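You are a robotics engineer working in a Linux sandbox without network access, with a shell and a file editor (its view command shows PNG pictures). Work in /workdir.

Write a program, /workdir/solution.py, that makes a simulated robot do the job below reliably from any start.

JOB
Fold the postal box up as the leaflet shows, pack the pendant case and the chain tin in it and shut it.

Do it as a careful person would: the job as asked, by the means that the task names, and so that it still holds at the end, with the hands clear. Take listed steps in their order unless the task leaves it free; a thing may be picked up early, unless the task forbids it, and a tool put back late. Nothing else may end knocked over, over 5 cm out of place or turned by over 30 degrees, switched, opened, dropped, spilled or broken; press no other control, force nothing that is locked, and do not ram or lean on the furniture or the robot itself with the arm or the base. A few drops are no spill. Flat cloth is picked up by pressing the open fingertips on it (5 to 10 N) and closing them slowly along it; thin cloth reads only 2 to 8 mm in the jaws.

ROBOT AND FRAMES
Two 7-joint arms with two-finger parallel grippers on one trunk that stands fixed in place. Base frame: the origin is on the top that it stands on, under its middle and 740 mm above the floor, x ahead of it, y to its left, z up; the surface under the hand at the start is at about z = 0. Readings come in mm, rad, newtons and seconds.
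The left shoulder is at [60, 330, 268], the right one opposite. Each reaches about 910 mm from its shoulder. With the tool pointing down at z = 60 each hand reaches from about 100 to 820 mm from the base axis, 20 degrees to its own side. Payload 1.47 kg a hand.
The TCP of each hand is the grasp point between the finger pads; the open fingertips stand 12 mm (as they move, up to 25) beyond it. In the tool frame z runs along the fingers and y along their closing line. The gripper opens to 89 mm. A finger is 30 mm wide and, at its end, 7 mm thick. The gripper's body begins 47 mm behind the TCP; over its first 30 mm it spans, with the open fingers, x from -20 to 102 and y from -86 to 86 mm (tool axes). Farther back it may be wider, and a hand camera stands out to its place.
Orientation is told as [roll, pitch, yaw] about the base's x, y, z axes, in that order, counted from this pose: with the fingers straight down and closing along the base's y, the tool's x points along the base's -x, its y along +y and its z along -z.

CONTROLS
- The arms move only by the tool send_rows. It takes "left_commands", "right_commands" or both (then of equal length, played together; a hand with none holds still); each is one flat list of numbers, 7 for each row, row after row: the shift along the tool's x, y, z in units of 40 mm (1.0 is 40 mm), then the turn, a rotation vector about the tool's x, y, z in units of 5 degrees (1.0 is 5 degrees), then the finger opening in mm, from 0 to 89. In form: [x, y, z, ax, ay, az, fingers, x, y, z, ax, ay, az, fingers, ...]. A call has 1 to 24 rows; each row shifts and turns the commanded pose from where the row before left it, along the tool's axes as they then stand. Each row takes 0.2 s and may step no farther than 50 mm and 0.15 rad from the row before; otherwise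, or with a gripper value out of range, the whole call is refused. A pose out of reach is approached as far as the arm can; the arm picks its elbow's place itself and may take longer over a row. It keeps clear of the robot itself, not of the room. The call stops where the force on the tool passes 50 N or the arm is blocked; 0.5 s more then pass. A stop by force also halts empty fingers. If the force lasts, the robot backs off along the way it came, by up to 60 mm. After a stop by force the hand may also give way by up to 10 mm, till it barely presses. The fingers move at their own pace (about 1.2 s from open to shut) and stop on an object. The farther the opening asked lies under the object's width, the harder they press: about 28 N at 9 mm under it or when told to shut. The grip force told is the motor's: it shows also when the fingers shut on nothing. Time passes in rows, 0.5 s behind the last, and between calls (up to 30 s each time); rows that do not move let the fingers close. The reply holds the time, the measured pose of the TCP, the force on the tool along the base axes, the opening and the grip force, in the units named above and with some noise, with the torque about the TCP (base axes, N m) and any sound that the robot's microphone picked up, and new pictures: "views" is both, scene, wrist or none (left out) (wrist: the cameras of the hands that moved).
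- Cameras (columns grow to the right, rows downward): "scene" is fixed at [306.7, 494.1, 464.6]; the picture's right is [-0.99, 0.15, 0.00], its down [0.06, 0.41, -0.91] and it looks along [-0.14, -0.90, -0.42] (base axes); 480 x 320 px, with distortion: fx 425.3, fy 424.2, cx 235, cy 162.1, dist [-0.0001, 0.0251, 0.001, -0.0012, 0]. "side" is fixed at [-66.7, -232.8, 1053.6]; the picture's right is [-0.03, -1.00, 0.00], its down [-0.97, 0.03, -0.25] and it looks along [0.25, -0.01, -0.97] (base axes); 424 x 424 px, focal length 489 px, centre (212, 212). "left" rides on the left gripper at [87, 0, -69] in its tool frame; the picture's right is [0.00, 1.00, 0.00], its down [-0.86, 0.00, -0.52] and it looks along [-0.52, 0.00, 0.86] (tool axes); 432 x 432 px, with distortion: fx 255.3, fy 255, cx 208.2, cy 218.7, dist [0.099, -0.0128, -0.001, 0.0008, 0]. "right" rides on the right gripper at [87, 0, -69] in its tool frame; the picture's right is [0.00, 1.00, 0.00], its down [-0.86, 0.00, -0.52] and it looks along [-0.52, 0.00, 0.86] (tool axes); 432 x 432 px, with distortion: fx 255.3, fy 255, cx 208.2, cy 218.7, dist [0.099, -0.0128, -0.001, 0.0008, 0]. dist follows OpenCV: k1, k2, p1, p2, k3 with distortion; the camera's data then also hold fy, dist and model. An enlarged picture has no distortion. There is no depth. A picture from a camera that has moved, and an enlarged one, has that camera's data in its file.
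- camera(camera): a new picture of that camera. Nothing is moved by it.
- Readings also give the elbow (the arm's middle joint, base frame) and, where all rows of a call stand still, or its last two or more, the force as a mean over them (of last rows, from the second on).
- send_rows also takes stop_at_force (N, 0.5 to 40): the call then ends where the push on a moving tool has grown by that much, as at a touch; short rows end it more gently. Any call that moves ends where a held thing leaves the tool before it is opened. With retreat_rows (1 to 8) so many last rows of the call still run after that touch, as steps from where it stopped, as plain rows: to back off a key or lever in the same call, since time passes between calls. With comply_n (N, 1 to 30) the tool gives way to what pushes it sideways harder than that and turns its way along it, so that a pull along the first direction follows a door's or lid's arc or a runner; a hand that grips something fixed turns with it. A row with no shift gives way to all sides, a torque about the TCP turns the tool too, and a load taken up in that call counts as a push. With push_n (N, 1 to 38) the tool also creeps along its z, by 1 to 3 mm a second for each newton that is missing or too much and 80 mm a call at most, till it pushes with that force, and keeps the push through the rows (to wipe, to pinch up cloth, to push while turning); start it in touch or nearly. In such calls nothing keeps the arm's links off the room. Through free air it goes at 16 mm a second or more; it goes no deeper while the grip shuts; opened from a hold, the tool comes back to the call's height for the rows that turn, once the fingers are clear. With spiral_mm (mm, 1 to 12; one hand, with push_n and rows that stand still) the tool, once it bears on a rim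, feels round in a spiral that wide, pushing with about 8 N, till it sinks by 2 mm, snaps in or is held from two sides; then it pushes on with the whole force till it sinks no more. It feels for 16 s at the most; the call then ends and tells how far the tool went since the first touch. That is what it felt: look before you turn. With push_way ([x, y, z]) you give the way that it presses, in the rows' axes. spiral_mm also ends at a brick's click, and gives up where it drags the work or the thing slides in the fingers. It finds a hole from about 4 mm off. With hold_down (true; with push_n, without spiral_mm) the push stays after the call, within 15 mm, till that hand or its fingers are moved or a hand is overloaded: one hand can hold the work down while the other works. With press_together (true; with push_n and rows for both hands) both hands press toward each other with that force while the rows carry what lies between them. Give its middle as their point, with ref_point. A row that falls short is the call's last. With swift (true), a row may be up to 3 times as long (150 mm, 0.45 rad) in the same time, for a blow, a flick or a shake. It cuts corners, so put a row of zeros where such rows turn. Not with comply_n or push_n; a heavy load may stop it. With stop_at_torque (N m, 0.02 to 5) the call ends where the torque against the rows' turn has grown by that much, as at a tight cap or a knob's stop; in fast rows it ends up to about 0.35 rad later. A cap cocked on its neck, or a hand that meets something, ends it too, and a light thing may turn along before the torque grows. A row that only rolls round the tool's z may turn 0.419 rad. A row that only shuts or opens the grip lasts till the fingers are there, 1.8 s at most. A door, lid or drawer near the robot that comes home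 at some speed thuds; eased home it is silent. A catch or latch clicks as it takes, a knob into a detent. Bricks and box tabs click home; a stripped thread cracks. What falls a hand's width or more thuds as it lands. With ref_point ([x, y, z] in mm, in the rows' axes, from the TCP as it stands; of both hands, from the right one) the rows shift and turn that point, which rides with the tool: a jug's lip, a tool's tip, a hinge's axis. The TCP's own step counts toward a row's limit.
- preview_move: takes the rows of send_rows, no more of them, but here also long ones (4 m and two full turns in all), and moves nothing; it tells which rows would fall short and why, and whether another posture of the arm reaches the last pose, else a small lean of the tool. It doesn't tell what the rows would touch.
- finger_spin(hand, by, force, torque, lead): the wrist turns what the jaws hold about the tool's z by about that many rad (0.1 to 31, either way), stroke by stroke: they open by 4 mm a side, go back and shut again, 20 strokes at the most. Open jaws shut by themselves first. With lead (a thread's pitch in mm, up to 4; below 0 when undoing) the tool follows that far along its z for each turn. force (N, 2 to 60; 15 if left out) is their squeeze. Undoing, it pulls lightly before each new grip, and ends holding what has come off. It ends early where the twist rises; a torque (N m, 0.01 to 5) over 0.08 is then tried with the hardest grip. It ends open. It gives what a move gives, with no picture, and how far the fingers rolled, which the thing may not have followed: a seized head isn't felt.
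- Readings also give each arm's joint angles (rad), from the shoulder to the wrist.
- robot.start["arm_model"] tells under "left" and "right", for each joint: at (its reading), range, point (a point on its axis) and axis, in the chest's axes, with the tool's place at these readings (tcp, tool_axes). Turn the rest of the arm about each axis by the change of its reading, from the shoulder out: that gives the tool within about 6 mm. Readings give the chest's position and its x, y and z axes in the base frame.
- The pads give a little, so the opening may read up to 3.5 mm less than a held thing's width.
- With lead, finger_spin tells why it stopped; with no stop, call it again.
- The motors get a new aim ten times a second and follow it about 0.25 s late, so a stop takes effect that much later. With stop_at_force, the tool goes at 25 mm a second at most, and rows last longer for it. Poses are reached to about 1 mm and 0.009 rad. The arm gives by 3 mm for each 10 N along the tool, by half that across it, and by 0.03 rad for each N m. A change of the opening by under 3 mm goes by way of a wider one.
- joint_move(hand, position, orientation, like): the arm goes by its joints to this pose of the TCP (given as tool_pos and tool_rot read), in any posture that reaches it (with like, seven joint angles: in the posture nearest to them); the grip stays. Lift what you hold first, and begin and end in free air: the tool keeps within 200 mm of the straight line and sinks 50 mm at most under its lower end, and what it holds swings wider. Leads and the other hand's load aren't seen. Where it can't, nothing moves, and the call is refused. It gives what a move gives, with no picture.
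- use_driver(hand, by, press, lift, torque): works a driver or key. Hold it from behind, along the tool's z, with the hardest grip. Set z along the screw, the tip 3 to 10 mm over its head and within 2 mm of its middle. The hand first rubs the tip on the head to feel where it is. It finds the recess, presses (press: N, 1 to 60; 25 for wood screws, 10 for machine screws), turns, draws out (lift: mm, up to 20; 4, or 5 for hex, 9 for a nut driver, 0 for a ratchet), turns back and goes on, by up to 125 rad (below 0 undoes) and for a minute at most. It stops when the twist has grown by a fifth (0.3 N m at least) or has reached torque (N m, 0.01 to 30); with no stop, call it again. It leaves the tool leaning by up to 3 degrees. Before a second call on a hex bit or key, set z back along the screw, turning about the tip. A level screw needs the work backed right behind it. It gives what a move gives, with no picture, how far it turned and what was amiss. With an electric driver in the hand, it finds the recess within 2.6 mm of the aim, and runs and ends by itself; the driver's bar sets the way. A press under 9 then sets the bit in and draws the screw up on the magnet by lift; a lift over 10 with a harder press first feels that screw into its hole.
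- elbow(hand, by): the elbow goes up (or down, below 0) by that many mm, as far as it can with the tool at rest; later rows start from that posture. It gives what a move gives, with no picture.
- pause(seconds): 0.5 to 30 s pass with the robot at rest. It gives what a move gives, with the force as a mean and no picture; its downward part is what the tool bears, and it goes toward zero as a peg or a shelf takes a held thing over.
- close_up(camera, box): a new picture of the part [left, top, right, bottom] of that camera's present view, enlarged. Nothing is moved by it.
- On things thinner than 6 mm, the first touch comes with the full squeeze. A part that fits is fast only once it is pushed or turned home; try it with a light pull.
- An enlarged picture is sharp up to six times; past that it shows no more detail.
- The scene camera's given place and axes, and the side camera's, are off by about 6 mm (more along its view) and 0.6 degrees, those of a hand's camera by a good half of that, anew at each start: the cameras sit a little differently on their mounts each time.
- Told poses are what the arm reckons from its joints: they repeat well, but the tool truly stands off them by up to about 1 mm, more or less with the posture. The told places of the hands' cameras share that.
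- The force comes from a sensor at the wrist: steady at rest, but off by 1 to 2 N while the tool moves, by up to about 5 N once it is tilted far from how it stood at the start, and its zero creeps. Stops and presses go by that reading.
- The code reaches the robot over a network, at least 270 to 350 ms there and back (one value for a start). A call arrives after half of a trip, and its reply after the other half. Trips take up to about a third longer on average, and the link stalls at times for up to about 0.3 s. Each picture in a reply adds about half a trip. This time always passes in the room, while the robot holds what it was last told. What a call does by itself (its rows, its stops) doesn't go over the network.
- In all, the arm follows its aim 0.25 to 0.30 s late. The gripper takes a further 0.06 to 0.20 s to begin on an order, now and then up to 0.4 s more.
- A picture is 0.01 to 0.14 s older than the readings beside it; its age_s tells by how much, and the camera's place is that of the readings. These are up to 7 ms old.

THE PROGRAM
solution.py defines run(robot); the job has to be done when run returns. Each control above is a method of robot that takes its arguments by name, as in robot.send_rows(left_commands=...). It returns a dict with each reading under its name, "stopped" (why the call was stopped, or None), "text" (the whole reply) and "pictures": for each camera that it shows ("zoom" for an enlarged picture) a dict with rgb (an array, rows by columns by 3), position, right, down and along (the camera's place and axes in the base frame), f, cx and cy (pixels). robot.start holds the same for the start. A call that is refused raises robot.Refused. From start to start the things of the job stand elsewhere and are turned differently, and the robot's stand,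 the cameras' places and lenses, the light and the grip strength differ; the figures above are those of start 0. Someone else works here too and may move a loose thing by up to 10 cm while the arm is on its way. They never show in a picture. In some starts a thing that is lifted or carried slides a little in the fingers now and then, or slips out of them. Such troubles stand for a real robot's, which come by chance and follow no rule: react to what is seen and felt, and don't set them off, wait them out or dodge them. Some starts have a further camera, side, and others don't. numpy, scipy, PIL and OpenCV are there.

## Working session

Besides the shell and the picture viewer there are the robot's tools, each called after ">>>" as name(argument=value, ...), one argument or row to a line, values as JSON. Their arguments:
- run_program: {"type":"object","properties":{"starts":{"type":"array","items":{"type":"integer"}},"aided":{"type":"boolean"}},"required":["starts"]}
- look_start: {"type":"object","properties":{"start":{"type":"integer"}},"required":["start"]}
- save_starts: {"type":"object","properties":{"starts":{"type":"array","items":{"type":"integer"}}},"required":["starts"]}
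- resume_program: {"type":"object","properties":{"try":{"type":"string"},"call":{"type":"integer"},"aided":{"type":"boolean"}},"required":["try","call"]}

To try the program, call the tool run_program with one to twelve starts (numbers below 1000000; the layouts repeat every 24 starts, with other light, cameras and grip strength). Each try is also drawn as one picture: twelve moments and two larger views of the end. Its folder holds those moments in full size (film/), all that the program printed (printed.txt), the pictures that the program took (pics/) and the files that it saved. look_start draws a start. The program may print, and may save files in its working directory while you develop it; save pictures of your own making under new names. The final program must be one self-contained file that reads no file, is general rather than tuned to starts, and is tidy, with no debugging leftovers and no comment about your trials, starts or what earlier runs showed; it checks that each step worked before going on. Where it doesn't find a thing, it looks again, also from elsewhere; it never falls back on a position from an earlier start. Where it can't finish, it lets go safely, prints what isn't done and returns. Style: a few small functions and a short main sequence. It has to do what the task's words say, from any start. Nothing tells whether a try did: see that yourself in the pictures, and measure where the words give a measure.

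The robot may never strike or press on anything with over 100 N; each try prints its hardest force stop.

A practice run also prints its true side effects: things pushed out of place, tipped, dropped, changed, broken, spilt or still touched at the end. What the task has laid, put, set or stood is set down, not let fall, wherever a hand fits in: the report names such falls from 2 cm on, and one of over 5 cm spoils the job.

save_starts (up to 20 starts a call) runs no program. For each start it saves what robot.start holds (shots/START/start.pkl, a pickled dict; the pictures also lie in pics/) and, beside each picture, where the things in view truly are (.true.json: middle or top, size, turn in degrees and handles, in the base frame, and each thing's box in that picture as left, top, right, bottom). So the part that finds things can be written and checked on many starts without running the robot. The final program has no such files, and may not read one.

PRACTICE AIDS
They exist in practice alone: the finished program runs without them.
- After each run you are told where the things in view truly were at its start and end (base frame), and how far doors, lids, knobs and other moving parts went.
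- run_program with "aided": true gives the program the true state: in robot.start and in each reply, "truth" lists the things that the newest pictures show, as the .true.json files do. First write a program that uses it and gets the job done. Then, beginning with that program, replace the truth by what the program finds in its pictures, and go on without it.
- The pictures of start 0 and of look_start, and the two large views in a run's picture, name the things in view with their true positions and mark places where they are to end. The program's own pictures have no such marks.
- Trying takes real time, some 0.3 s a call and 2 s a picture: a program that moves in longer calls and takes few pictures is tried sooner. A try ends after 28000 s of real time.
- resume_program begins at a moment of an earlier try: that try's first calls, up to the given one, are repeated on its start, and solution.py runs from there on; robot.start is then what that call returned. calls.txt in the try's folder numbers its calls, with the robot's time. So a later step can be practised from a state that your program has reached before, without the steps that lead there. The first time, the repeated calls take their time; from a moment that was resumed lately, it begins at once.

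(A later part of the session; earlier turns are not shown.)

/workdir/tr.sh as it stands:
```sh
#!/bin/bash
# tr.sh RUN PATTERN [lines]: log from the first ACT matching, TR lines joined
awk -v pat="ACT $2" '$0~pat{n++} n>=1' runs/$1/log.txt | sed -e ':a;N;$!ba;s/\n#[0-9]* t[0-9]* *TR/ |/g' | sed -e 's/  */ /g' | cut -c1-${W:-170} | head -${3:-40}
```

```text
truly, at the start (base frame, mm): postal box middle [69.0, 164.0, 2.0], turned -71.0 degrees; pendant case middle [215.0, -76.0, 19.0], turned -15.0 degrees; postal box inside top [71.0, 165.0, 3.0], turned -71.0 degrees; chain tin middle [191.0, -167.0, 18.0], turned -15.0 degrees; postal box leaflet middle [534.0, 173.0, 133.0], turned -87.0 degrees; postal box lid flap middle [331.0, 255.0, 2.0], turned to 0.0 degrees (shut 90.0, open 0.0); postal box lid middle [248.0, 227.0, 2.0], turned to 0.0 degrees (shut 90.0, open 0.0); postal box right lid wing middle [284.0, 132.0, 2.0], turned to 0.0 degrees (shut 90.0, open 0.0); postal box left lid wing middle [218.0, 323.0, 2.0], turned to 0.0 degrees (shut 90.0, open 0.0); order board middle [203.0, -122.0, 5.0], turned -15.0 degrees; postal box back wall middle [161.0, 196.0, 2.0], turned to -0.0 degrees (shut 90.0, open 0.0); postal box right back ear middle [198.0, 90.0, 2.0], turned to 0.0 degrees (shut 90.0, open 0.0); postal box left back ear middle [124.0, 302.0, 2.0], turned to 0.0 degrees (shut 90.0, open 0.0)
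truly, at the end (base frame, mm): postal box middle [286.0, 92.0, 2.0], turned 1.0 degrees; pendant case middle [323.0, 94.0, 13.0], turned 91.0 degrees; postal box inside top [286.0, 94.0, 3.0], turned 1.0 degrees; chain tin middle [249.0, 93.0, 12.0], turned 102.0 degrees; postal box lid middle [286.0, 99.0, 52.0], turned to 92.9 degrees (shut 90.0, open 0.0); postal box wall top middle [287.0, 24.0, 52.0], turned to 93.3 degrees (shut 90.0, open 0.0); postal box lid flap middle [287.0, 32.0, 30.0], turned to 86.6 degrees (shut 90.0, open 0.0); postal box right lid wing middle [366.0, 97.0, 33.0], turned to 95.5 degrees (shut 90.0, open 0.0); postal box left lid wing middle [204.0, 95.0, 33.0], turned to 90.6 degrees (shut 90.0, open 0.0); postal box inner wall middle [287.0, 27.0, 27.0], turned to 86.1 degrees (shut 90.0, open 0.0); postal box back wall middle [285.0, 165.0, 27.0], turned to 87.6 degrees (shut 90.0, open 0.0); postal box front wall middle [287.0, 20.0, 27.0], turned to 89.5 degrees (shut 90.0, open 0.0); postal box left side middle [200.0, 91.0, 27.0], turned to 90.2 degrees (shut 90.0, open 0.0); postal box right side middle [373.0, 93.0, 27.0], turned to 89.9 degrees (shut 90.0, open 0.0); postal box left back ear middle [227.0, 160.0, 27.0], turned to 89.5 degrees (shut 90.0, open 0.0); postal box right back ear middle [343.0, 161.0, 27.0], turned to 89.5 degrees (shut 90.0, open 0.0)
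truly, parts that move: postal box lid flap turns from 90 (shut) to 0 (open) degrees: 0 at the start, 0 to 101.6 on the way, 86.6 at the end; postal box lid turns from 90 (shut) to 0 (open) degrees: 0 at the start, -0.5 to 92.9 on the way, 92.9 at the end; postal box right lid wing turns from 90 (shut) to 0 (open) degrees: 0 at the start, 0 to 169.5 on the way, 95.5 at the end; postal box left lid wing turns from 90 (shut) to 0 (open) degrees: 0 at the start, 0 to 168 on the way, 90.6 at the end; postal box back wall turns from 90 (shut) to 0 (open) degrees: -0 at the start, -0.7 to 90.5 on the way, 87.6 at the end; postal box right back ear turns from 90 (shut) to 0 (open) degrees: 0 at the start, -61.9 to 166.6 on the way, 89.5 at the end; postal box left back ear turns from 90 (shut) to 0 (open) degrees: 0 at the start, -58.5 to 166.9 on the way, 89.5 at the end; postal box left side turns from 90 (shut) to 0 (open) degrees: -0 at the start, -0 to 154.7 on the way, 90.2 at the end
anew: stopped in row 5 (left hand): the force on the tool passed its limit at 50 N (the readings are from after the stop); the commanded pose is now the measured one
anew: stopped in row 5 (left hand): the force on the tool passed its limit at 50 N (the readings are from after the stop); the commanded pose is now the measured one
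anew: stopped (left hand): the held thing left the tool; the commanded pose is now the measured one
anew: the pendant case has been moved
anew: the lid is not folded far enough
giving up, dev limit; not done: lid's edge

start 60: the program ran to its end; ended at 798 s after 368 calls; force stops 0; side effects: none; picture: runs/047_start60/film.png
truly, at the start (base frame, mm): postal box middle [132.0, 172.0, 2.0], turned -98.0 degrees; pendant case middle [241.0, -149.0, 19.0], turned -75.0 degrees; postal box inside top [134.0, 172.0, 3.0], turned -98.0 degrees; chain tin middle [150.0, -173.0, 18.0], turned -75.0 degrees; postal box leaflet middle [587.0, 235.0, 133.0], turned -84.0 degrees; postal box right lid wing middle [308.0, 44.0, 2.0], turned to 0.0 degrees (shut 90.0, open 0.0); postal box lid flap middle [406.0, 132.0, 2.0], turned to 0.0 degrees (shut 90.0, open 0.0); postal box right back ear middle [211.0, 47.0, 2.0], turned to 0.0 degrees (shut 90.0, open 0.0); postal box lid middle [319.0, 145.0, 2.0], turned to 0.0 degrees (shut 90.0, open 0.0); postal box left lid wing middle [337.0, 244.0, 2.0], turned to 0.0 degrees (shut 90.0, open 0.0); order board middle [195.0, -161.0, 5.0], turned -75.0 degrees; postal box back wall middle [228.0, 158.0, 2.0], turned to -0.0 degrees (shut 90.0, open 0.0); postal box left back ear middle [244.0, 269.0, 2.0], turned to 0.0 degrees (shut 90.0, open 0.0); postal box right side middle [116.0, 61.0, 2.0], turned to -0.0 degrees (shut 90.0, open 0.0)
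truly, at the end (base frame, mm): postal box middle [196.0, 45.0, 37.0], turned -107.0 degrees; pendant case middle [241.0, -149.0, 19.0], turned -75.0 degrees; postal box inside top [198.0, 45.0, 38.0], turned -107.0 degrees; chain tin middle [150.0, -173.0, 18.0], turned -75.0 degrees; postal box right front ear middle [135.0, 4.0, 93.0], turned to 89.6 degrees (shut 90.0, open 0.0); postal box right side middle [183.0, -41.0, 59.0], turned to 89.9 degrees (shut 90.0, open 0.0); postal box wall top middle [163.0, 55.0, 115.0], turned to 94.5 degrees (shut 90.0, open 0.0); postal box front wall middle [149.0, 60.0, 95.0], turned to 89.5 degrees (shut 90.0, open 0.0); postal box inner wall middle [155.0, 58.0, 91.0], turned to 84.7 degrees (shut 90.0, open 0.0); postal box right back ear middle [250.0, -32.0, 24.0], turned to 84.8 degrees (shut 90.0, open 0.0); order board middle [195.0, -161.0, 5.0], turned -75.0 degrees; postal box right lid wing middle [341.0, -105.0, 10.0], turned to 0.4 degrees (shut 90.0, open 0.0); postal box back wall middle [280.0, 19.0, 2.0], turned to 29.8 degrees (shut 90.0, open 0.0); postal box left side middle [234.0, 124.0, 59.0], turned to 89.7 degrees (shut 90.0, open 0.0); postal box left back ear middle [284.0, 79.0, 24.0], turned to 84.6 degrees (shut 90.0, open 0.0); postal box lid middle [368.0, -7.0, 9.0], turned to 6.4 degrees (shut 90.0, open 0.0)
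truly, parts that move: postal box right lid wing turns from 90 (shut) to 0 (open) degrees: 0 at the start, 0 to 0.4 on the way, 0.4 at the end; postal box lid flap turns from 90 (shut) to 0 (open) degrees: 0 at the start, -4 to 2.8 on the way, 0.9 at the end; postal box right back ear turns from 90 (shut) to 0 (open) degrees: 0 at the start, -52.3 to 163.5 on the way, 84.8 at the end; postal box lid turns from 90 (shut) to 0 (open) degrees: 0 at the start, -0.3 to 28.2 on the way, 6.4 at the end; postal box left lid wing turns from 90 (shut) to 0 (open) degrees: 0 at the start, 0 to 169 on the way, 96.2 at the end; postal box back wall turns from 90 (shut) to 0 (open) degrees: -0 at the start, -0.6 to 76 on the way, 29.8 at the end; postal box left back ear turns from 90 (shut) to 0 (open) degrees: 0 at the start, -56.5 to 162.2 on the way, 84.6 at the end; postal box right side turns from 90 (shut) to 0 (open) degrees: -0 at the start, -0 to 152.9 on the way, 89.9 at the end
giving up, the box is not to be seen; not done: right wing, left wing, flap, pendant case, chain tin, lid, lid's edge

start 55: the program ran to its end; ended at 650 s after 334 calls; force stops 0; side effects: none; picture: runs/047_start55/film.png
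truly, at the start (base frame, mm): postal box middle [186.0, 140.0, 2.0], turned -54.0 degrees; pendant case middle [184.0, -195.0, 19.0], turned -168.0 degrees; postal box inside top [188.0, 141.0, 3.0], turned -54.0 degrees; chain tin middle [163.0, -103.0, 18.0], turned -168.0 degrees; postal box lid middle [338.0, 252.0, 2.0], turned to 0.0 degrees (shut 90.0, open 0.0); postal box leaflet middle [601.0, 235.0, 133.0], turned -94.0 degrees; postal box lid flap middle [409.0, 304.0, 2.0], turned to 0.0 degrees (shut 90.0, open 0.0); postal box right lid wing middle [401.0, 173.0, 2.0], turned to 0.0 degrees (shut 90.0, open 0.0); postal box back wall middle [264.0, 197.0, 2.0], turned to -0.0 degrees (shut 90.0, open 0.0); postal box left lid wing middle [281.0, 335.0, 2.0], turned to 0.0 degrees (shut 90.0, open 0.0); postal box right back ear middle [331.0, 107.0, 2.0], turned to 0.0 degrees (shut 90.0, open 0.0); postal box left back ear middle [197.0, 287.0, 2.0], turned to 0.0 degrees (shut 90.0, open 0.0); postal box right side middle [253.0, 49.0, 2.0], turned to -0.0 degrees (shut 90.0, open 0.0); order board middle [173.0, -149.0, 5.0], turned -168.0 degrees; postal box right front ear middle [174.0, -8.0, 2.0], turned to -0.0 degrees (shut 90.0, open 0.0); postal box left side middle [119.0, 230.0, 2.0], turned to -0.0 degrees (shut 90.0, open 0.0)
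truly, at the end (base frame, mm): postal box middle [306.0, 364.0, 39.0], turned -174.0 degrees; pendant case middle [184.0, -195.0, 19.0], turned -168.0 degrees; postal box inside top [306.0, 362.0, 39.0], turned -174.0 degrees; chain tin middle [163.0, -103.0, 18.0], turned -168.0 degrees; postal box wall top middle [302.0, 395.0, 118.0], turned to 94.0 degrees (shut 90.0, open 0.0); postal box right side middle [221.0, 341.0, 61.0], turned to 90.0 degrees (shut 90.0, open 0.0); postal box right lid wing middle [245.0, 176.0, 25.0], turned to 95.3 degrees (shut 90.0, open 0.0); postal box inner wall middle [301.0, 405.0, 94.0], turned to 85.1 degrees (shut 90.0, open 0.0); postal box right back ear middle [256.0, 285.0, 24.0], turned to 85.6 degrees (shut 90.0, open 0.0); postal box front wall middle [301.0, 411.0, 98.0], turned to 89.5 degrees (shut 90.0, open 0.0); postal box right front ear middle [244.0, 402.0, 96.0], turned to 89.6 degrees (shut 90.0, open 0.0); postal box left back ear middle [371.0, 297.0, 24.0], turned to 85.3 degrees (shut 90.0, open 0.0); postal box lid middle [325.0, 186.0, 6.0], turned to 3.9 degrees (shut 90.0, open 0.0); postal box left side middle [393.0, 360.0, 61.0], turned to 90.0 degrees (shut 90.0, open 0.0); postal box left front ear middle [358.0, 415.0, 96.0], turned to 89.6 degrees (shut 90.0, open 0.0); postal box back wall middle [315.0, 278.0, 2.0], turned to 31.5 degrees (shut 90.0, open 0.0)
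truly, parts that move: postal box lid turns from 90 (shut) to 0 (open) degrees: 0 at the start, -0.3 to 21.5 on the way, 3.9 at the end; postal box lid flap turns from 90 (shut) to 0 (open) degrees: 0 at the start, -3 to 2.8 on the way, 1.4 at the end; postal box right lid wing turns from 90 (shut) to 0 (open) degrees: 0 at the start, 0 to 168.5 on the way, 95.3 at the end; postal box back wall turns from 90 (shut) to 0 (open) degrees: -0 at the start, -0.4 to 80.2 on the way, 31.5 at the end; postal box left lid wing turns from 90 (shut) to 0 (open) degrees: 0 at the start, 0 to 0.4 on the way, 0.4 at the end; postal box right back ear turns from 90 (shut) to 0 (open) degrees: 0 at the start, -54.6 to 167.3 on the way, 85.6 at the end; postal box left back ear turns from 90 (shut) to 0 (open) degrees: 0 at the start, -58.6 to 164.7 on the way, 85.3 at the end; postal box right side turns from 90 (shut) to 0 (open) degrees: -0 at the start, -0 to 153.5 on the way, 90 at the end
giving up, the box is not to be seen; not done: right wing, left wing, flap, pendant case, chain tin, lid, lid's edge

start 49: the program ran to its end; ended at 731 s after 359 calls; force stops 0; side effects: none; picture: runs/047_start49/film.png
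truly, at the start (base frame, mm): postal box middle [145.0, 159.0, 2.0], turned -79.0 degrees; pendant case middle [245.0, -72.0, 19.0], turned -101.0 degrees; postal box inside top [147.0, 159.0, 3.0], turned -79.0 degrees; chain tin middle [153.0, -55.0, 18.0], turned -101.0 degrees; postal box leaflet middle [581.0, 173.0, 133.0], turned -93.0 degrees; postal box left lid wing middle [315.0, 295.0, 2.0], turned to 0.0 degrees (shut 90.0, open 0.0); postal box lid flap middle [417.0, 211.0, 2.0], turned to 0.0 degrees (shut 90.0, open 0.0); postal box lid middle [331.0, 195.0, 2.0], turned to 0.0 degrees (shut 90.0, open 0.0); postal box right lid wing middle [353.0, 96.0, 2.0], turned to 0.0 degrees (shut 90.0, open 0.0); postal box left back ear middle [219.0, 287.0, 2.0], turned to 0.0 degrees (shut 90.0, open 0.0); postal box back wall middle [241.0, 177.0, 2.0], turned to -0.0 degrees (shut 90.0, open 0.0); postal box right back ear middle [261.0, 67.0, 2.0], turned to 0.0 degrees (shut 90.0, open 0.0); postal box left side middle [124.0, 269.0, 2.0], turned to -0.0 degrees (shut 90.0, open 0.0); order board middle [199.0, -64.0, 5.0], turned -101.0 degrees; postal box right side middle [166.0, 48.0, 2.0], turned to -0.0 degrees (shut 90.0, open 0.0)
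truly, at the end (base frame, mm): postal box middle [284.0, 379.0, 39.0], turned -170.0 degrees; pendant case middle [245.0, -72.0, 19.0], turned -101.0 degrees; postal box inside top [285.0, 377.0, 39.0], turned -170.0 degrees; chain tin middle [153.0, -55.0, 18.0], turned -101.0 degrees; postal box wall top middle [279.0, 411.0, 118.0], turned to 93.0 degrees (shut 90.0, open 0.0); postal box right side middle [201.0, 351.0, 61.0], turned to 89.8 degrees (shut 90.0, open 0.0); postal box right lid wing middle [237.0, 188.0, 26.0], turned to 95.6 degrees (shut 90.0, open 0.0); postal box inner wall middle [277.0, 421.0, 94.0], turned to 86.1 degrees (shut 90.0, open 0.0); postal box right back ear middle [240.0, 297.0, 24.0], turned to 84.9 degrees (shut 90.0, open 0.0); postal box right front ear middle [220.0, 414.0, 96.0], turned to 89.6 degrees (shut 90.0, open 0.0); postal box front wall middle [276.0, 427.0, 98.0], turned to 89.5 degrees (shut 90.0, open 0.0); postal box lid middle [315.0, 204.0, 7.0], turned to 4.6 degrees (shut 90.0, open 0.0); postal box left back ear middle [354.0, 317.0, 24.0], turned to 85.5 degrees (shut 90.0, open 0.0); postal box left front ear middle [333.0, 434.0, 96.0], turned to 89.6 degrees (shut 90.0, open 0.0); postal box left side middle [372.0, 381.0, 61.0], turned to 90.0 degrees (shut 90.0, open 0.0); postal box back wall middle [299.0, 294.0, 2.0], turned to 31.4 degrees (shut 90.0, open 0.0)
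truly, parts that move: postal box left lid wing turns from 90 (shut) to 0 (open) degrees: 0 at the start, 0 to 0.5 on the way, 0.5 at the end; postal box lid flap turns from 90 (shut) to 0 (open) degrees: 0 at the start, -3.3 to 2.9 on the way, 1.4 at the end; postal box lid turns from 90 (shut) to 0 (open) degrees: 0 at the start, -0.2 to 23.2 on the way, 4.6 at the end; postal box right lid wing turns from 90 (shut) to 0 (open) degrees: 0 at the start, 0 to 168.2 on the way, 95.6 at the end; postal box left back ear turns from 90 (shut) to 0 (open) degrees: 0 at the start, -59.2 to 166 on the way, 85.5 at the end; postal box back wall turns from 90 (shut) to 0 (open) degrees: -0 at the start, -0.5 to 79.6 on the way, 31.4 at the end; postal box right back ear turns from 90 (shut) to 0 (open) degrees: 0 at the start, -55.5 to 162.8 on the way, 84.9 at the end; postal box left side turns from 90 (shut) to 0 (open) degrees: -0 at the start, -0 to 154.9 on the way, 90 at the end
giving up, the box is not to be seen; not done: right wing, left wing, flap, pendant case, chain tin, lid, lid's edge

start 51: the program ran to its end; ended at 730 s after 359 calls; force stops 0; side effects: none; picture: runs/047_start51/film.png
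truly, at the start (base frame, mm): postal box middle [176.0, 117.0, 2.0], turned -77.0 degrees; pendant case middle [174.0, -179.0, 19.0], turned 121.0 degrees; postal box inside top [178.0, 117.0, 3.0], turned -77.0 degrees; chain tin middle [255.0, -130.0, 18.0], turned 121.0 degrees; postal box leaflet middle [573.0, 54.0, 133.0], turned -94.0 degrees; postal box lid flap middle [446.0, 178.0, 2.0], turned to 0.0 degrees (shut 90.0, open 0.0); postal box lid middle [361.0, 158.0, 2.0], turned to 0.0 degrees (shut 90.0, open 0.0); postal box left lid wing middle [342.0, 258.0, 2.0], turned to 0.0 degrees (shut 90.0, open 0.0); postal box right lid wing middle [386.0, 60.0, 2.0], turned to 0.0 degrees (shut 90.0, open 0.0); postal box back wall middle [271.0, 138.0, 2.0], turned to -0.0 degrees (shut 90.0, open 0.0); order board middle [215.0, -154.0, 5.0], turned 121.0 degrees; postal box right back ear middle [295.0, 29.0, 2.0], turned to 0.0 degrees (shut 90.0, open 0.0); postal box left back ear middle [246.0, 247.0, 2.0], turned to 0.0 degrees (shut 90.0, open 0.0); postal box right side middle [201.0, 8.0, 2.0], turned to -0.0 degrees (shut 90.0, open 0.0); postal box left side middle [151.0, 226.0, 2.0], turned to -0.0 degrees (shut 90.0, open 0.0); postal box right front ear middle [105.0, -14.0, 2.0], turned to -0.0 degrees (shut 90.0, open 0.0)
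truly, at the end (base frame, mm): postal box middle [169.0, 118.0, 37.0], turned -85.0 degrees; pendant case middle [174.0, -179.0, 19.0], turned 121.0 degrees; postal box inside top [171.0, 118.0, 38.0], turned -85.0 degrees; chain tin middle [255.0, -130.0, 18.0], turned 121.0 degrees; postal box right front ear middle [127.0, 57.0, 94.0], turned to 89.6 degrees (shut 90.0, open 0.0); postal box right side middle [189.0, 33.0, 60.0], turned to 89.8 degrees (shut 90.0, open 0.0); postal box wall top middle [135.0, 115.0, 116.0], turned to 94.6 degrees (shut 90.0, open 0.0); postal box front wall middle [120.0, 114.0, 96.0], turned to 89.5 degrees (shut 90.0, open 0.0); postal box inner wall middle [126.0, 114.0, 92.0], turned to 84.5 degrees (shut 90.0, open 0.0); postal box right back ear middle [248.0, 66.0, 24.0], turned to 84.7 degrees (shut 90.0, open 0.0); postal box left front ear middle [118.0, 171.0, 94.0], turned to 89.6 degrees (shut 90.0, open 0.0); order board middle [215.0, -154.0, 5.0], turned 121.0 degrees; postal box left side middle [174.0, 205.0, 60.0], turned to 89.8 degrees (shut 90.0, open 0.0); postal box back wall middle [256.0, 125.0, 2.0], turned to 30.0 degrees (shut 90.0, open 0.0); postal box right lid wing middle [359.0, 33.0, 9.0], turned to 0.5 degrees (shut 90.0, open 0.0); postal box left back ear middle [238.0, 182.0, 24.0], turned to 84.7 degrees (shut 90.0, open 0.0)
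truly, parts that move: postal box lid flap turns from 90 (shut) to 0 (open) degrees: 0 at the start, -3.9 to 2.9 on the way, 1.4 at the end; postal box lid turns from 90 (shut) to 0 (open) degrees: 0 at the start, -0.3 to 25.9 on the way, 5.6 at the end; postal box left lid wing turns from 90 (shut) to 0 (open) degrees: 0 at the start, 0 to 169 on the way, 96.1 at the end; postal box right lid wing turns from 90 (shut) to 0 (open) degrees: 0 at the start, 0 to 0.5 on the way, 0.5 at the end; postal box back wall turns from 90 (shut) to 0 (open) degrees: -0 at the start, -0.9 to 76.3 on the way, 30 at the end; postal box right back ear turns from 90 (shut) to 0 (open) degrees: 0 at the start, -56.3 to 162 on the way, 84.7 at the end; postal box left back ear turns from 90 (shut) to 0 (open) degrees: 0 at the start, -59.9 to 163.4 on the way, 84.7 at the end; postal box right side turns from 90 (shut) to 0 (open) degrees: -0 at the start, -0 to 154 on the way, 89.8 at the end
giving up, the box is not to be seen; not done: right wing, flap, pendant case, chain tin, lid, lid's edge

start 62: the program ran to its end; ended at 697 s after 346 calls; force stops 0; side effects: none; picture: runs/047_start62/film.png
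truly, at the start (base frame, mm): postal box middle [248.0, 96.0, 2.0], turned 56.0 degrees; pendant case middle [271.0, -249.0, 19.0], turned -110.0 degrees; postal box inside top [247.0, 97.0, 3.0], turned 56.0 degrees; chain tin middle [183.0, -217.0, 18.0], turned -110.0 degrees; postal box inner wall middle [376.0, 9.0, 2.0], turned to -0.0 degrees (shut 90.0, open 0.0); postal box wall top middle [353.0, 25.0, 2.0], turned to -0.0 degrees (shut 90.0, open 0.0); postal box front wall middle [329.0, 41.0, 2.0], turned to -0.0 degrees (shut 90.0, open 0.0); postal box right front ear middle [392.0, 134.0, 2.0], turned to -0.0 degrees (shut 90.0, open 0.0); postal box leaflet middle [570.0, 175.0, 133.0], turned -91.0 degrees; postal box left front ear middle [266.0, -51.0, 2.0], turned to -0.0 degrees (shut 90.0, open 0.0); postal box right side middle [312.0, 189.0, 2.0], turned to -0.0 degrees (shut 90.0, open 0.0); postal box left side middle [185.0, 4.0, 2.0], turned to -0.0 degrees (shut 90.0, open 0.0); order board middle [227.0, -233.0, 5.0], turned -110.0 degrees; postal box back wall middle [168.0, 151.0, 2.0], turned to -0.0 degrees (shut 90.0, open 0.0); postal box right back ear middle [231.0, 243.0, 2.0], turned to 0.0 degrees (shut 90.0, open 0.0); postal box left back ear middle [105.0, 58.0, 2.0], turned to 0.0 degrees (shut 90.0, open 0.0)
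truly, at the end (base frame, mm): postal box middle [112.0, 157.0, 38.0], turned -141.0 degrees; pendant case middle [271.0, -249.0, 19.0], turned -110.0 degrees; postal box inside top [113.0, 155.0, 38.0], turned -141.0 degrees; chain tin middle [183.0, -217.0, 18.0], turned -110.0 degrees; postal box right side middle [53.0, 92.0, 60.0], turned to 89.9 degrees (shut 90.0, open 0.0); postal box wall top middle [91.0, 183.0, 117.0], turned to 94.0 degrees (shut 90.0, open 0.0); postal box right front ear middle [39.0, 156.0, 95.0], turned to 89.6 degrees (shut 90.0, open 0.0); postal box right back ear middle [114.0, 63.0, 24.0], turned to 85.0 degrees (shut 90.0, open 0.0); postal box inner wall middle [85.0, 190.0, 93.0], turned to 85.2 degrees (shut 90.0, open 0.0); postal box front wall middle [81.0, 195.0, 97.0], turned to 89.5 degrees (shut 90.0, open 0.0); postal box right lid wing middle [149.0, -48.0, 5.0], turned to 0.3 degrees (shut 90.0, open 0.0); postal box left front ear middle [127.0, 229.0, 95.0], turned to 89.6 degrees (shut 90.0, open 0.0); postal box back wall middle [167.0, 89.0, 2.0], turned to 30.6 degrees (shut 90.0, open 0.0); postal box lid middle [225.0, 18.0, 5.0], turned to 3.1 degrees (shut 90.0, open 0.0); order board middle [227.0, -233.0, 5.0], turned -110.0 degrees; postal box left back ear middle [204.0, 137.0, 24.0], turned to 85.0 degrees (shut 90.0, open 0.0)
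truly, parts that move: postal box inner wall turns from 90 (shut) to 0 (open) degrees: -0 at the start, -0.6 to 109.3 on the way, 85.2 at the end; postal box wall top turns from 90 (shut) to 0 (open) degrees: -0 at the start, -0 to 97.9 on the way, 94 at the end; postal box front wall turns from 90 (shut) to 0 (open) degrees: -0 at the start, -0 to 90.5 on the way, 89.5 at the end; postal box right front ear turns from 90 (shut) to 0 (open) degrees: -0 at the start, -61.4 to 163.5 on the way, 89.6 at the end; postal box left front ear turns from 90 (shut) to 0 (open) degrees: -0 at the start, -55.4 to 165.7 on the way, 89.6 at the end; postal box right side turns from 90 (shut) to 0 (open) degrees: -0 at the start, -0 to 155.6 on the way, 89.9 at the end; postal box left side turns from 90 (shut) to 0 (open) degrees: -0 at the start, -0 to 153.7 on the way, 89.9 at the end; postal box back wall turns from 90 (shut) to 0 (open) degrees: -0 at the start, -0.7 to 77.5 on the way, 30.6 at the end
giving up, the box is not to be seen; not done: right wing, left wing, flap, pendant case, chain tin, lid, lid's edge

start 43: the program ran to its end; ended at 744 s after 363 calls; force stops 0; side effects: none; picture: runs/047_start43/film.png
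truly, at the start (base frame, mm): postal box middle [248.0, -236.0, 2.0], turned 24.0 degrees; pendant case middle [56.0, -698.0, 19.0], turned -161.0 degrees; postal box inside top [247.0, -235.0, 3.0], turned 24.0 degrees; chain tin middle [25.0, -609.0, 18.0], turned -161.0 degrees; postal box right back ear middle [311.0, -103.0, 2.0], turned to 0.0 degrees (shut 90.0, open 0.0); postal box right lid wing middle [263.0, -20.0, 2.0], turned to 0.0 degrees (shut 90.0, open 0.0); postal box right side middle [350.0, -191.0, 2.0], turned to -0.0 degrees (shut 90.0, open 0.0); order board middle [40.0, -654.0, 5.0], turned -161.0 degrees; postal box right front ear middle [389.0, -281.0, 2.0], turned to -0.0 degrees (shut 90.0, open 0.0); postal box back wall middle [209.0, -147.0, 2.0], turned to -0.0 degrees (shut 90.0, open 0.0); postal box lid middle [172.0, -63.0, 2.0], turned to 0.0 degrees (shut 90.0, open 0.0); postal box leaflet middle [561.0, -379.0, 133.0], turned -98.0 degrees; polishing cloth middle [336.0, 296.0, 17.0], its own corners [[271.0, 356.0, 12.0], [249.0, 283.0, 10.0], [399.0, 277.0, 1.0], [387.0, 393.0, 1.0]], 25% lying open; postal box lid flap middle [137.0, 17.0, 2.0], turned to 0.0 degrees (shut 90.0, open 0.0); postal box front wall middle [286.0, -326.0, 2.0], turned to -0.0 degrees (shut 90.0, open 0.0)
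truly, at the end (base frame, mm): postal box middle [366.0, -107.0, 37.0], turned -16.0 degrees; pendant case middle [56.0, -698.0, 19.0], turned -161.0 degrees; postal box inside top [367.0, -105.0, 38.0], turned -16.0 degrees; chain tin middle [25.0, -609.0, 18.0], turned -161.0 degrees; postal box wall top middle [357.0, -139.0, 116.0], turned to 94.6 degrees (shut 90.0, open 0.0); postal box right front ear middle [409.0, -167.0, 94.0], turned to 89.6 degrees (shut 90.0, open 0.0); postal box front wall middle [353.0, -154.0, 96.0], turned to 89.5 degrees (shut 90.0, open 0.0); postal box inner wall middle [355.0, -148.0, 92.0], turned to 84.6 degrees (shut 90.0, open 0.0); postal box left front ear middle [299.0, -136.0, 94.0], turned to 89.6 degrees (shut 90.0, open 0.0); postal box left side middle [287.0, -71.0, 60.0], turned to 90.0 degrees (shut 90.0, open 0.0); postal box left back ear middle [331.0, -20.0, 24.0], turned to 85.0 degrees (shut 90.0, open 0.0); postal box lid middle [415.0, 66.0, 8.0], turned to 5.8 degrees (shut 90.0, open 0.0); postal box left lid wing middle [319.0, 96.0, 9.0], turned to 0.5 degrees (shut 90.0, open 0.0); postal box right back ear middle [442.0, -51.0, 24.0], turned to 84.7 degrees (shut 90.0, open 0.0); postal box right side middle [453.0, -118.0, 60.0], turned to 89.8 degrees (shut 90.0, open 0.0); postal box right lid wing middle [492.0, 45.0, 28.0], turned to 97.0 degrees (shut 90.0, open 0.0)
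truly, parts that move: postal box right back ear turns from 90 (shut) to 0 (open) degrees: 0 at the start, -61.5 to 162.6 on the way, 84.7 at the end; postal box right lid wing turns from 90 (shut) to 0 (open) degrees: 0 at the start, 0 to 170.9 on the way, 97 at the end; postal box right side turns from 90 (shut) to 0 (open) degrees: -0 at the start, -0 to 155.6 on the way, 89.8 at the end; postal box right front ear turns from 90 (shut) to 0 (open) degrees: -0 at the start, -61.5 to 166.9 on the way, 89.6 at the end; postal box back wall turns from 90 (shut) to 0 (open) degrees: -0 at the start, -0.6 to 76.5 on the way, 30.1 at the end; postal box lid turns from 90 (shut) to 0 (open) degrees: 0 at the start, -0.2 to 26.9 on the way, 5.8 at the end; postal box lid flap turns from 90 (shut) to 0 (open) degrees: 0 at the start, -4.6 to 2.7 on the way, 1.3 at the end; postal box front wall turns from 90 (shut) to 0 (open) degrees: -0 at the start, -0 to 90.5 on the way, 89.5 at the end
giving up, the box is not to be seen; not done: right wing, left wing, flap, pendant case, chain tin, lid, lid's edge
```

View /workdir/runs/047_start55/film.png

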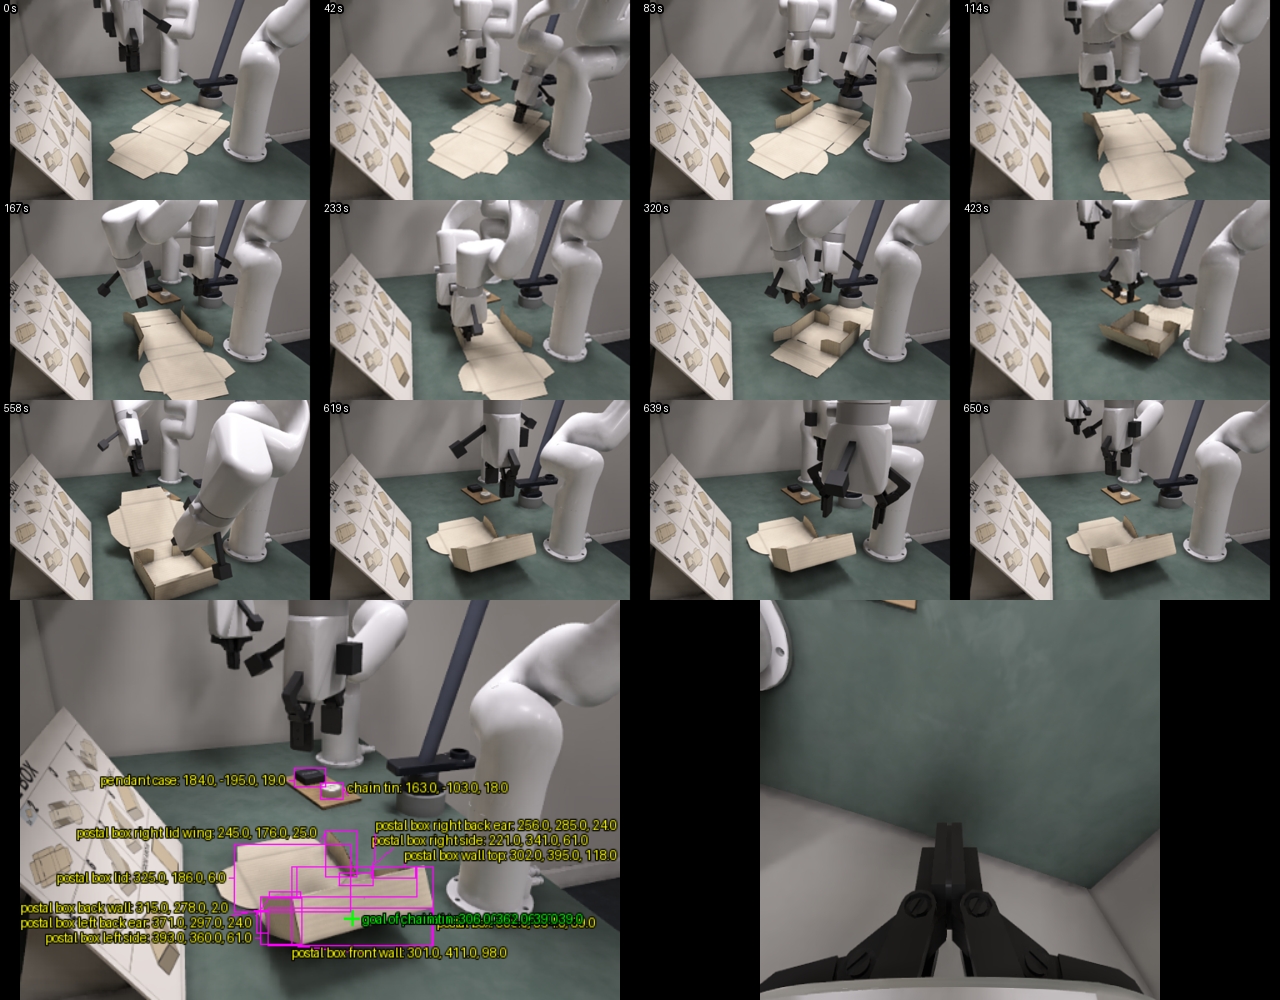

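```bash
cd /workdir
for s in 50 61 68 69 60 55 49 51 62 43; do echo "== $s"; grep -a "STOP\|!!\|bw=" runs/047_start$s/log.txt | grep -av "held thing" | grep -av FAIL | cut -c1-170 | head -5; done; ./tr.sh 047_start55 raise_back 30 | cut -c1-170
```

```text
== 50
#347 t722 LOOK 2 ok [198.   89.5 556.3] err [-0.7  3.4 -0.3] agree 129 20 bw=37/36 lid=6/7
#398 t813 !! Failure the box is not to be seen
== 61
#347 t690    se r [ -1.4 281.6  16. ] F[ 0.2 -0.1 -0.1] g29.6 e147 q3=-0.5 STOP stopped in row 4 (left hand): the force on the tool passed its limit at 50 N (the readings
#347 t690 !! Upset stopped in row 4 (left hand): the force on the tool passed its limit at 50 N (the readings are from after the stop); the commanded pose is now the meas
#352 t696 LOOK 2 ok [189.2  93.6 558.3] err [-2.4 -0.3 -0.3] agree 148 0 bw=0/-0 lid=0/-0
#382 t751 LOOK 2 ok [188.3  92.5 558.7] err [-2.5 -0.1  0. ] agree 123 16 bw=39/34 lid=0/7
#435 t843 !! Failure the box is not to be seen
== 68
#35 t73    se r [ 74.8 -15.7   3.3] F[0.3 0.2 1.5] g0.0 e17 STOP stopped in row 5 (right hand): the force on the tool passed its limit at 50 N (the readings are from afte
#35 t73 !! Upset stopped in row 5 (right hand): the force on the tool passed its limit at 50 N (the readings are from after the stop); the commanded pose is now the measu
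#342 t681 LOOK 2 ok [ 243.5 -216.4 1065. ] err [0.6 0.5 0.2] agree 127 22 bw=38/34 lid=0/7
#406 t798 !! Failure the box is not to be seen
== 69
#108 t269    se l [ 42.6 -35.9  23.8] F[0.3 1.9 5.8] g0.0 e11 STOP stopped in row 5 (left hand): the force on the tool passed its limit at 50 N (the readings are from aft
#108 t269 !! Upset stopped in row 5 (left hand): the force on the tool passed its limit at 50 N (the readings are from after the stop); the commanded pose is now the meas
#118 t285    se l [ 41.7 -35.7  24.1] F[0.1 2.5 6.3] g0.0 e11 STOP stopped in row 5 (left hand): the force on the tool passed its limit at 50 N (the readings are from aft
#118 t285 !! Upset stopped in row 5 (left hand): the force on the tool passed its limit at 50 N (the readings are from after the stop); the commanded pose is now the meas
#394 t822 LOOK 2 ok [285.2 225.  729.7] err [0.4 2.2 0.1] agree 89 2 bw=38/24 lid=0/18
== 60
#299 t653 LOOK 2 ok [286.9 288.6 372.8] err [-0.2 -0.4  0. ] agree 127 7 bw=34/34 lid=11/11
#365 t793 !! Failure the box is not to be seen
== 55
#278 t556 LOOK 2 ok [305.3 374.6 186. ] err [-1.1  0.5 -0. ] agree 189 17 bw=37/36 lid=7/8
#331 t646 !! Failure the box is not to be seen
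== 49
#303 t632 LOOK 2 ok [283.  390.5 189.7] err [-0.5  0.4 -0.2] agree 188 5 bw=36/36 lid=9/8
#356 t726 !! Failure the box is not to be seen
== 51
#280 t567 LOOK 2 ok [318.4 157.2 364.6] err [ 2.4 -0.  -0.2] agree 163 3 bw=34/34 lid=11/10
#356 t726 !! Failure the box is not to be seen
== 62
#273 t550 LOOK 2 ok [325.7  65.9 361.7] err [-1.3 -0.6 -1.3] agree 143 16 bw=40/35 lid=0/6
#343 t692 !! Failure the box is not to be seen
== 43
#305 t636 LOOK 2 ok [ 362.2 -118.1  344.5] err [-0.8 -1.5  0.4] agree 208 0 bw=35/35 lid=10/10
#360 t740 !! Failure the box is not to be seen
#252 t508 ACT raise_back {} right {'lean': 32, 'toward': 0, 'distance': 62, 'camera': 0, 'flip': 180}
#253 t510 se l [ -0.1 9.6 114.8] F[ 0.5 -0.1 0.2] g0.0 e0 
#254 t512 se l [ 0.3 10.2 18.5] F[ 0.5 -0.5 -0.1] g0.0 e1 
#255 t514 se l [ 0.2 9.9 10.3] F[ 2.7 -2.2 23.4] g0.0 e10 
#256 t515 se l [ 0.3 10. 10.1] F[ 2.3 -4.7 31.4] g0.0 e14 
#257 t516 se l [ 0.2 10. 10.1] F[ 2.1 -4.7 31.5] g0.0 e14 r [ 0. 292.5 118.2] F[-0.3 0.4 0.8] g30.0 e1 
#258 t518 se l [ 0.3 10. 10.1] F[ 0.1 -2.9 30.9] g0.0 e14 r [ -0.5 292.3 13.8] F[-0.3 0.1 0.8] g30.0 e1 
#259 t520 se l [ 0.3 10. 10.1] F[ 0.1 -3.2 30.8] g0.0 e14 r [ 0.3 293.1 4. ] F[1.5 2.6 7.7] g30.0 e4 
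#260 t522 se l [ 0.3 10.1 10.1] F[ 0.1 -3.2 31.1] g0.0 e14 r [ 0.4 283.8 4.5] F[-1.3 7. 3.3] g30.7 e5 
#261 t523 se l [ 0.3 10.1 10.1] F[-0.1 -3.2 31.2] g0.0 e14 r [ 0.3 283.5 4.5] F[-0.2 9.4 3.7] g31.7 e6 
#262 t526 se l [ 0.3 10. 10.1] F[ 0.2 -3.3 31.3] g0.0 e14 r [ 1.5 231.4 142. ] F[-0.4 0.3 0.2] g30.0 e1 
#263 t528 se l [ 0.3 10. 10.1] F[ 0.2 -3.2 30.7] g0.0 e14 r [ 0.2 289.8 131.3] F[-0.4 0.2 0.4] g30.0 e0 
#264 t530 se l [ 0.3 10.1 10.1] F[ 0.2 -3.2 31.4] g0.0 e14 r [ 0.1 294.9 13.5] F[-0.8 0.3 -0.3] g30.0 e1 
#265 t534 se l [ 0.3 10.1 10.1] F[-0.3 -3.3 31. ] g0.0 e14 r [ 0.7 215.7 146.5] F[-0.9 1.2 -0.9] g30.0 e1 
#266 t536 se l [ 0.3 10.2 10.1] F[-0. -3.1 31.1] g0.0 e14 r [ 0.2 216.4 146.9] F[-1.2 1.7 -0.4] g2.9 e1 
#267 t537 se l [ 0.3 10.2 10.1] F[-0.1 -2.9 31.1] g0.0 e14 r [ -0.1 216. 148.4] F[ 1.1 -2.1 -4. ] g2.9 e3 
#268 t538 se l [ 0.3 10.4 10.1] F[-0.2 -2.4 31.3] g0.0 e14 r [ -0.3 216.1 148.8] F[-1.8 -2.9 -4.7] g2.9 e2 
#269 t542 se l [ 0.2 10.4 10.1] F[ 0.1 -2.8 31.2] g0.0 e14 r [ -0.1 85.7 207.7] F[ -0.4 0.6 -10.8] g2.9 e3 
#270 t546 pa l [ 0.2 10.6 10.1] F[-0.1 -2.7 31.3] g0.0 e14 r [ -0.2 85.2 207.8] F[ 0.4 0.6 -12.4] g2.9 e3 
#271 t549 se l [ 0.3 10.7 10.1] F[-0. -2.9 31.1] g0.0 e14 r [ -0.2 213.3 153.9] F[-2.7 -1.2 -2. ] g2.9 e2 
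#272 t551 se l [ 0.4 10.8 10.1] F[-0.1 -1.9 31.3] g0.0 e14 r [ 0.8 213.1 153.7] F[-0.9 0.3 -0.1] g30.0 e2 
#273 t553 se l [ 0.4 10.8 10.1] F[ 0.2 -2.2 31.4] g0.0 e14 r [ 0.5 260.5 197.9] F[-0.8 0.2 -0.3] g30.0 e1 
#274 t555 se l [ 0.6 9.7 22.9] F[ 0.5 -0.4 0. ] g0.0 e1 
#275 t556 se l [ 0.8 -43.5 107.6] F[ 0.4 -0.1 0. ] g0.0 e1 
#278 t556 LOOK 2 ok [305.3 374.6 186. ] err [-1.1 0.5 -0. ] agree 189 17 bw=37/36 lid=7/8
#278 t556 SNAP ['right wing', 'left wing']
#279 t560 se r [ -1. 258.9 198.2] F[-1.2 0.4 0. ] g0.0 e1 
#280 t563 jo l [-61.5 116.3 147.1] F[ 1.1 -0.9 0.8] g0.0 e177 
#281 t566 jo r [148.9 202.3 245.1] F[-0.1 0.5 0.6] g0.0 e174 
#282 t568 jo r [148.1 202.1 114.5] F[-0.1 0.7 0. ] g0.0 e131 
```

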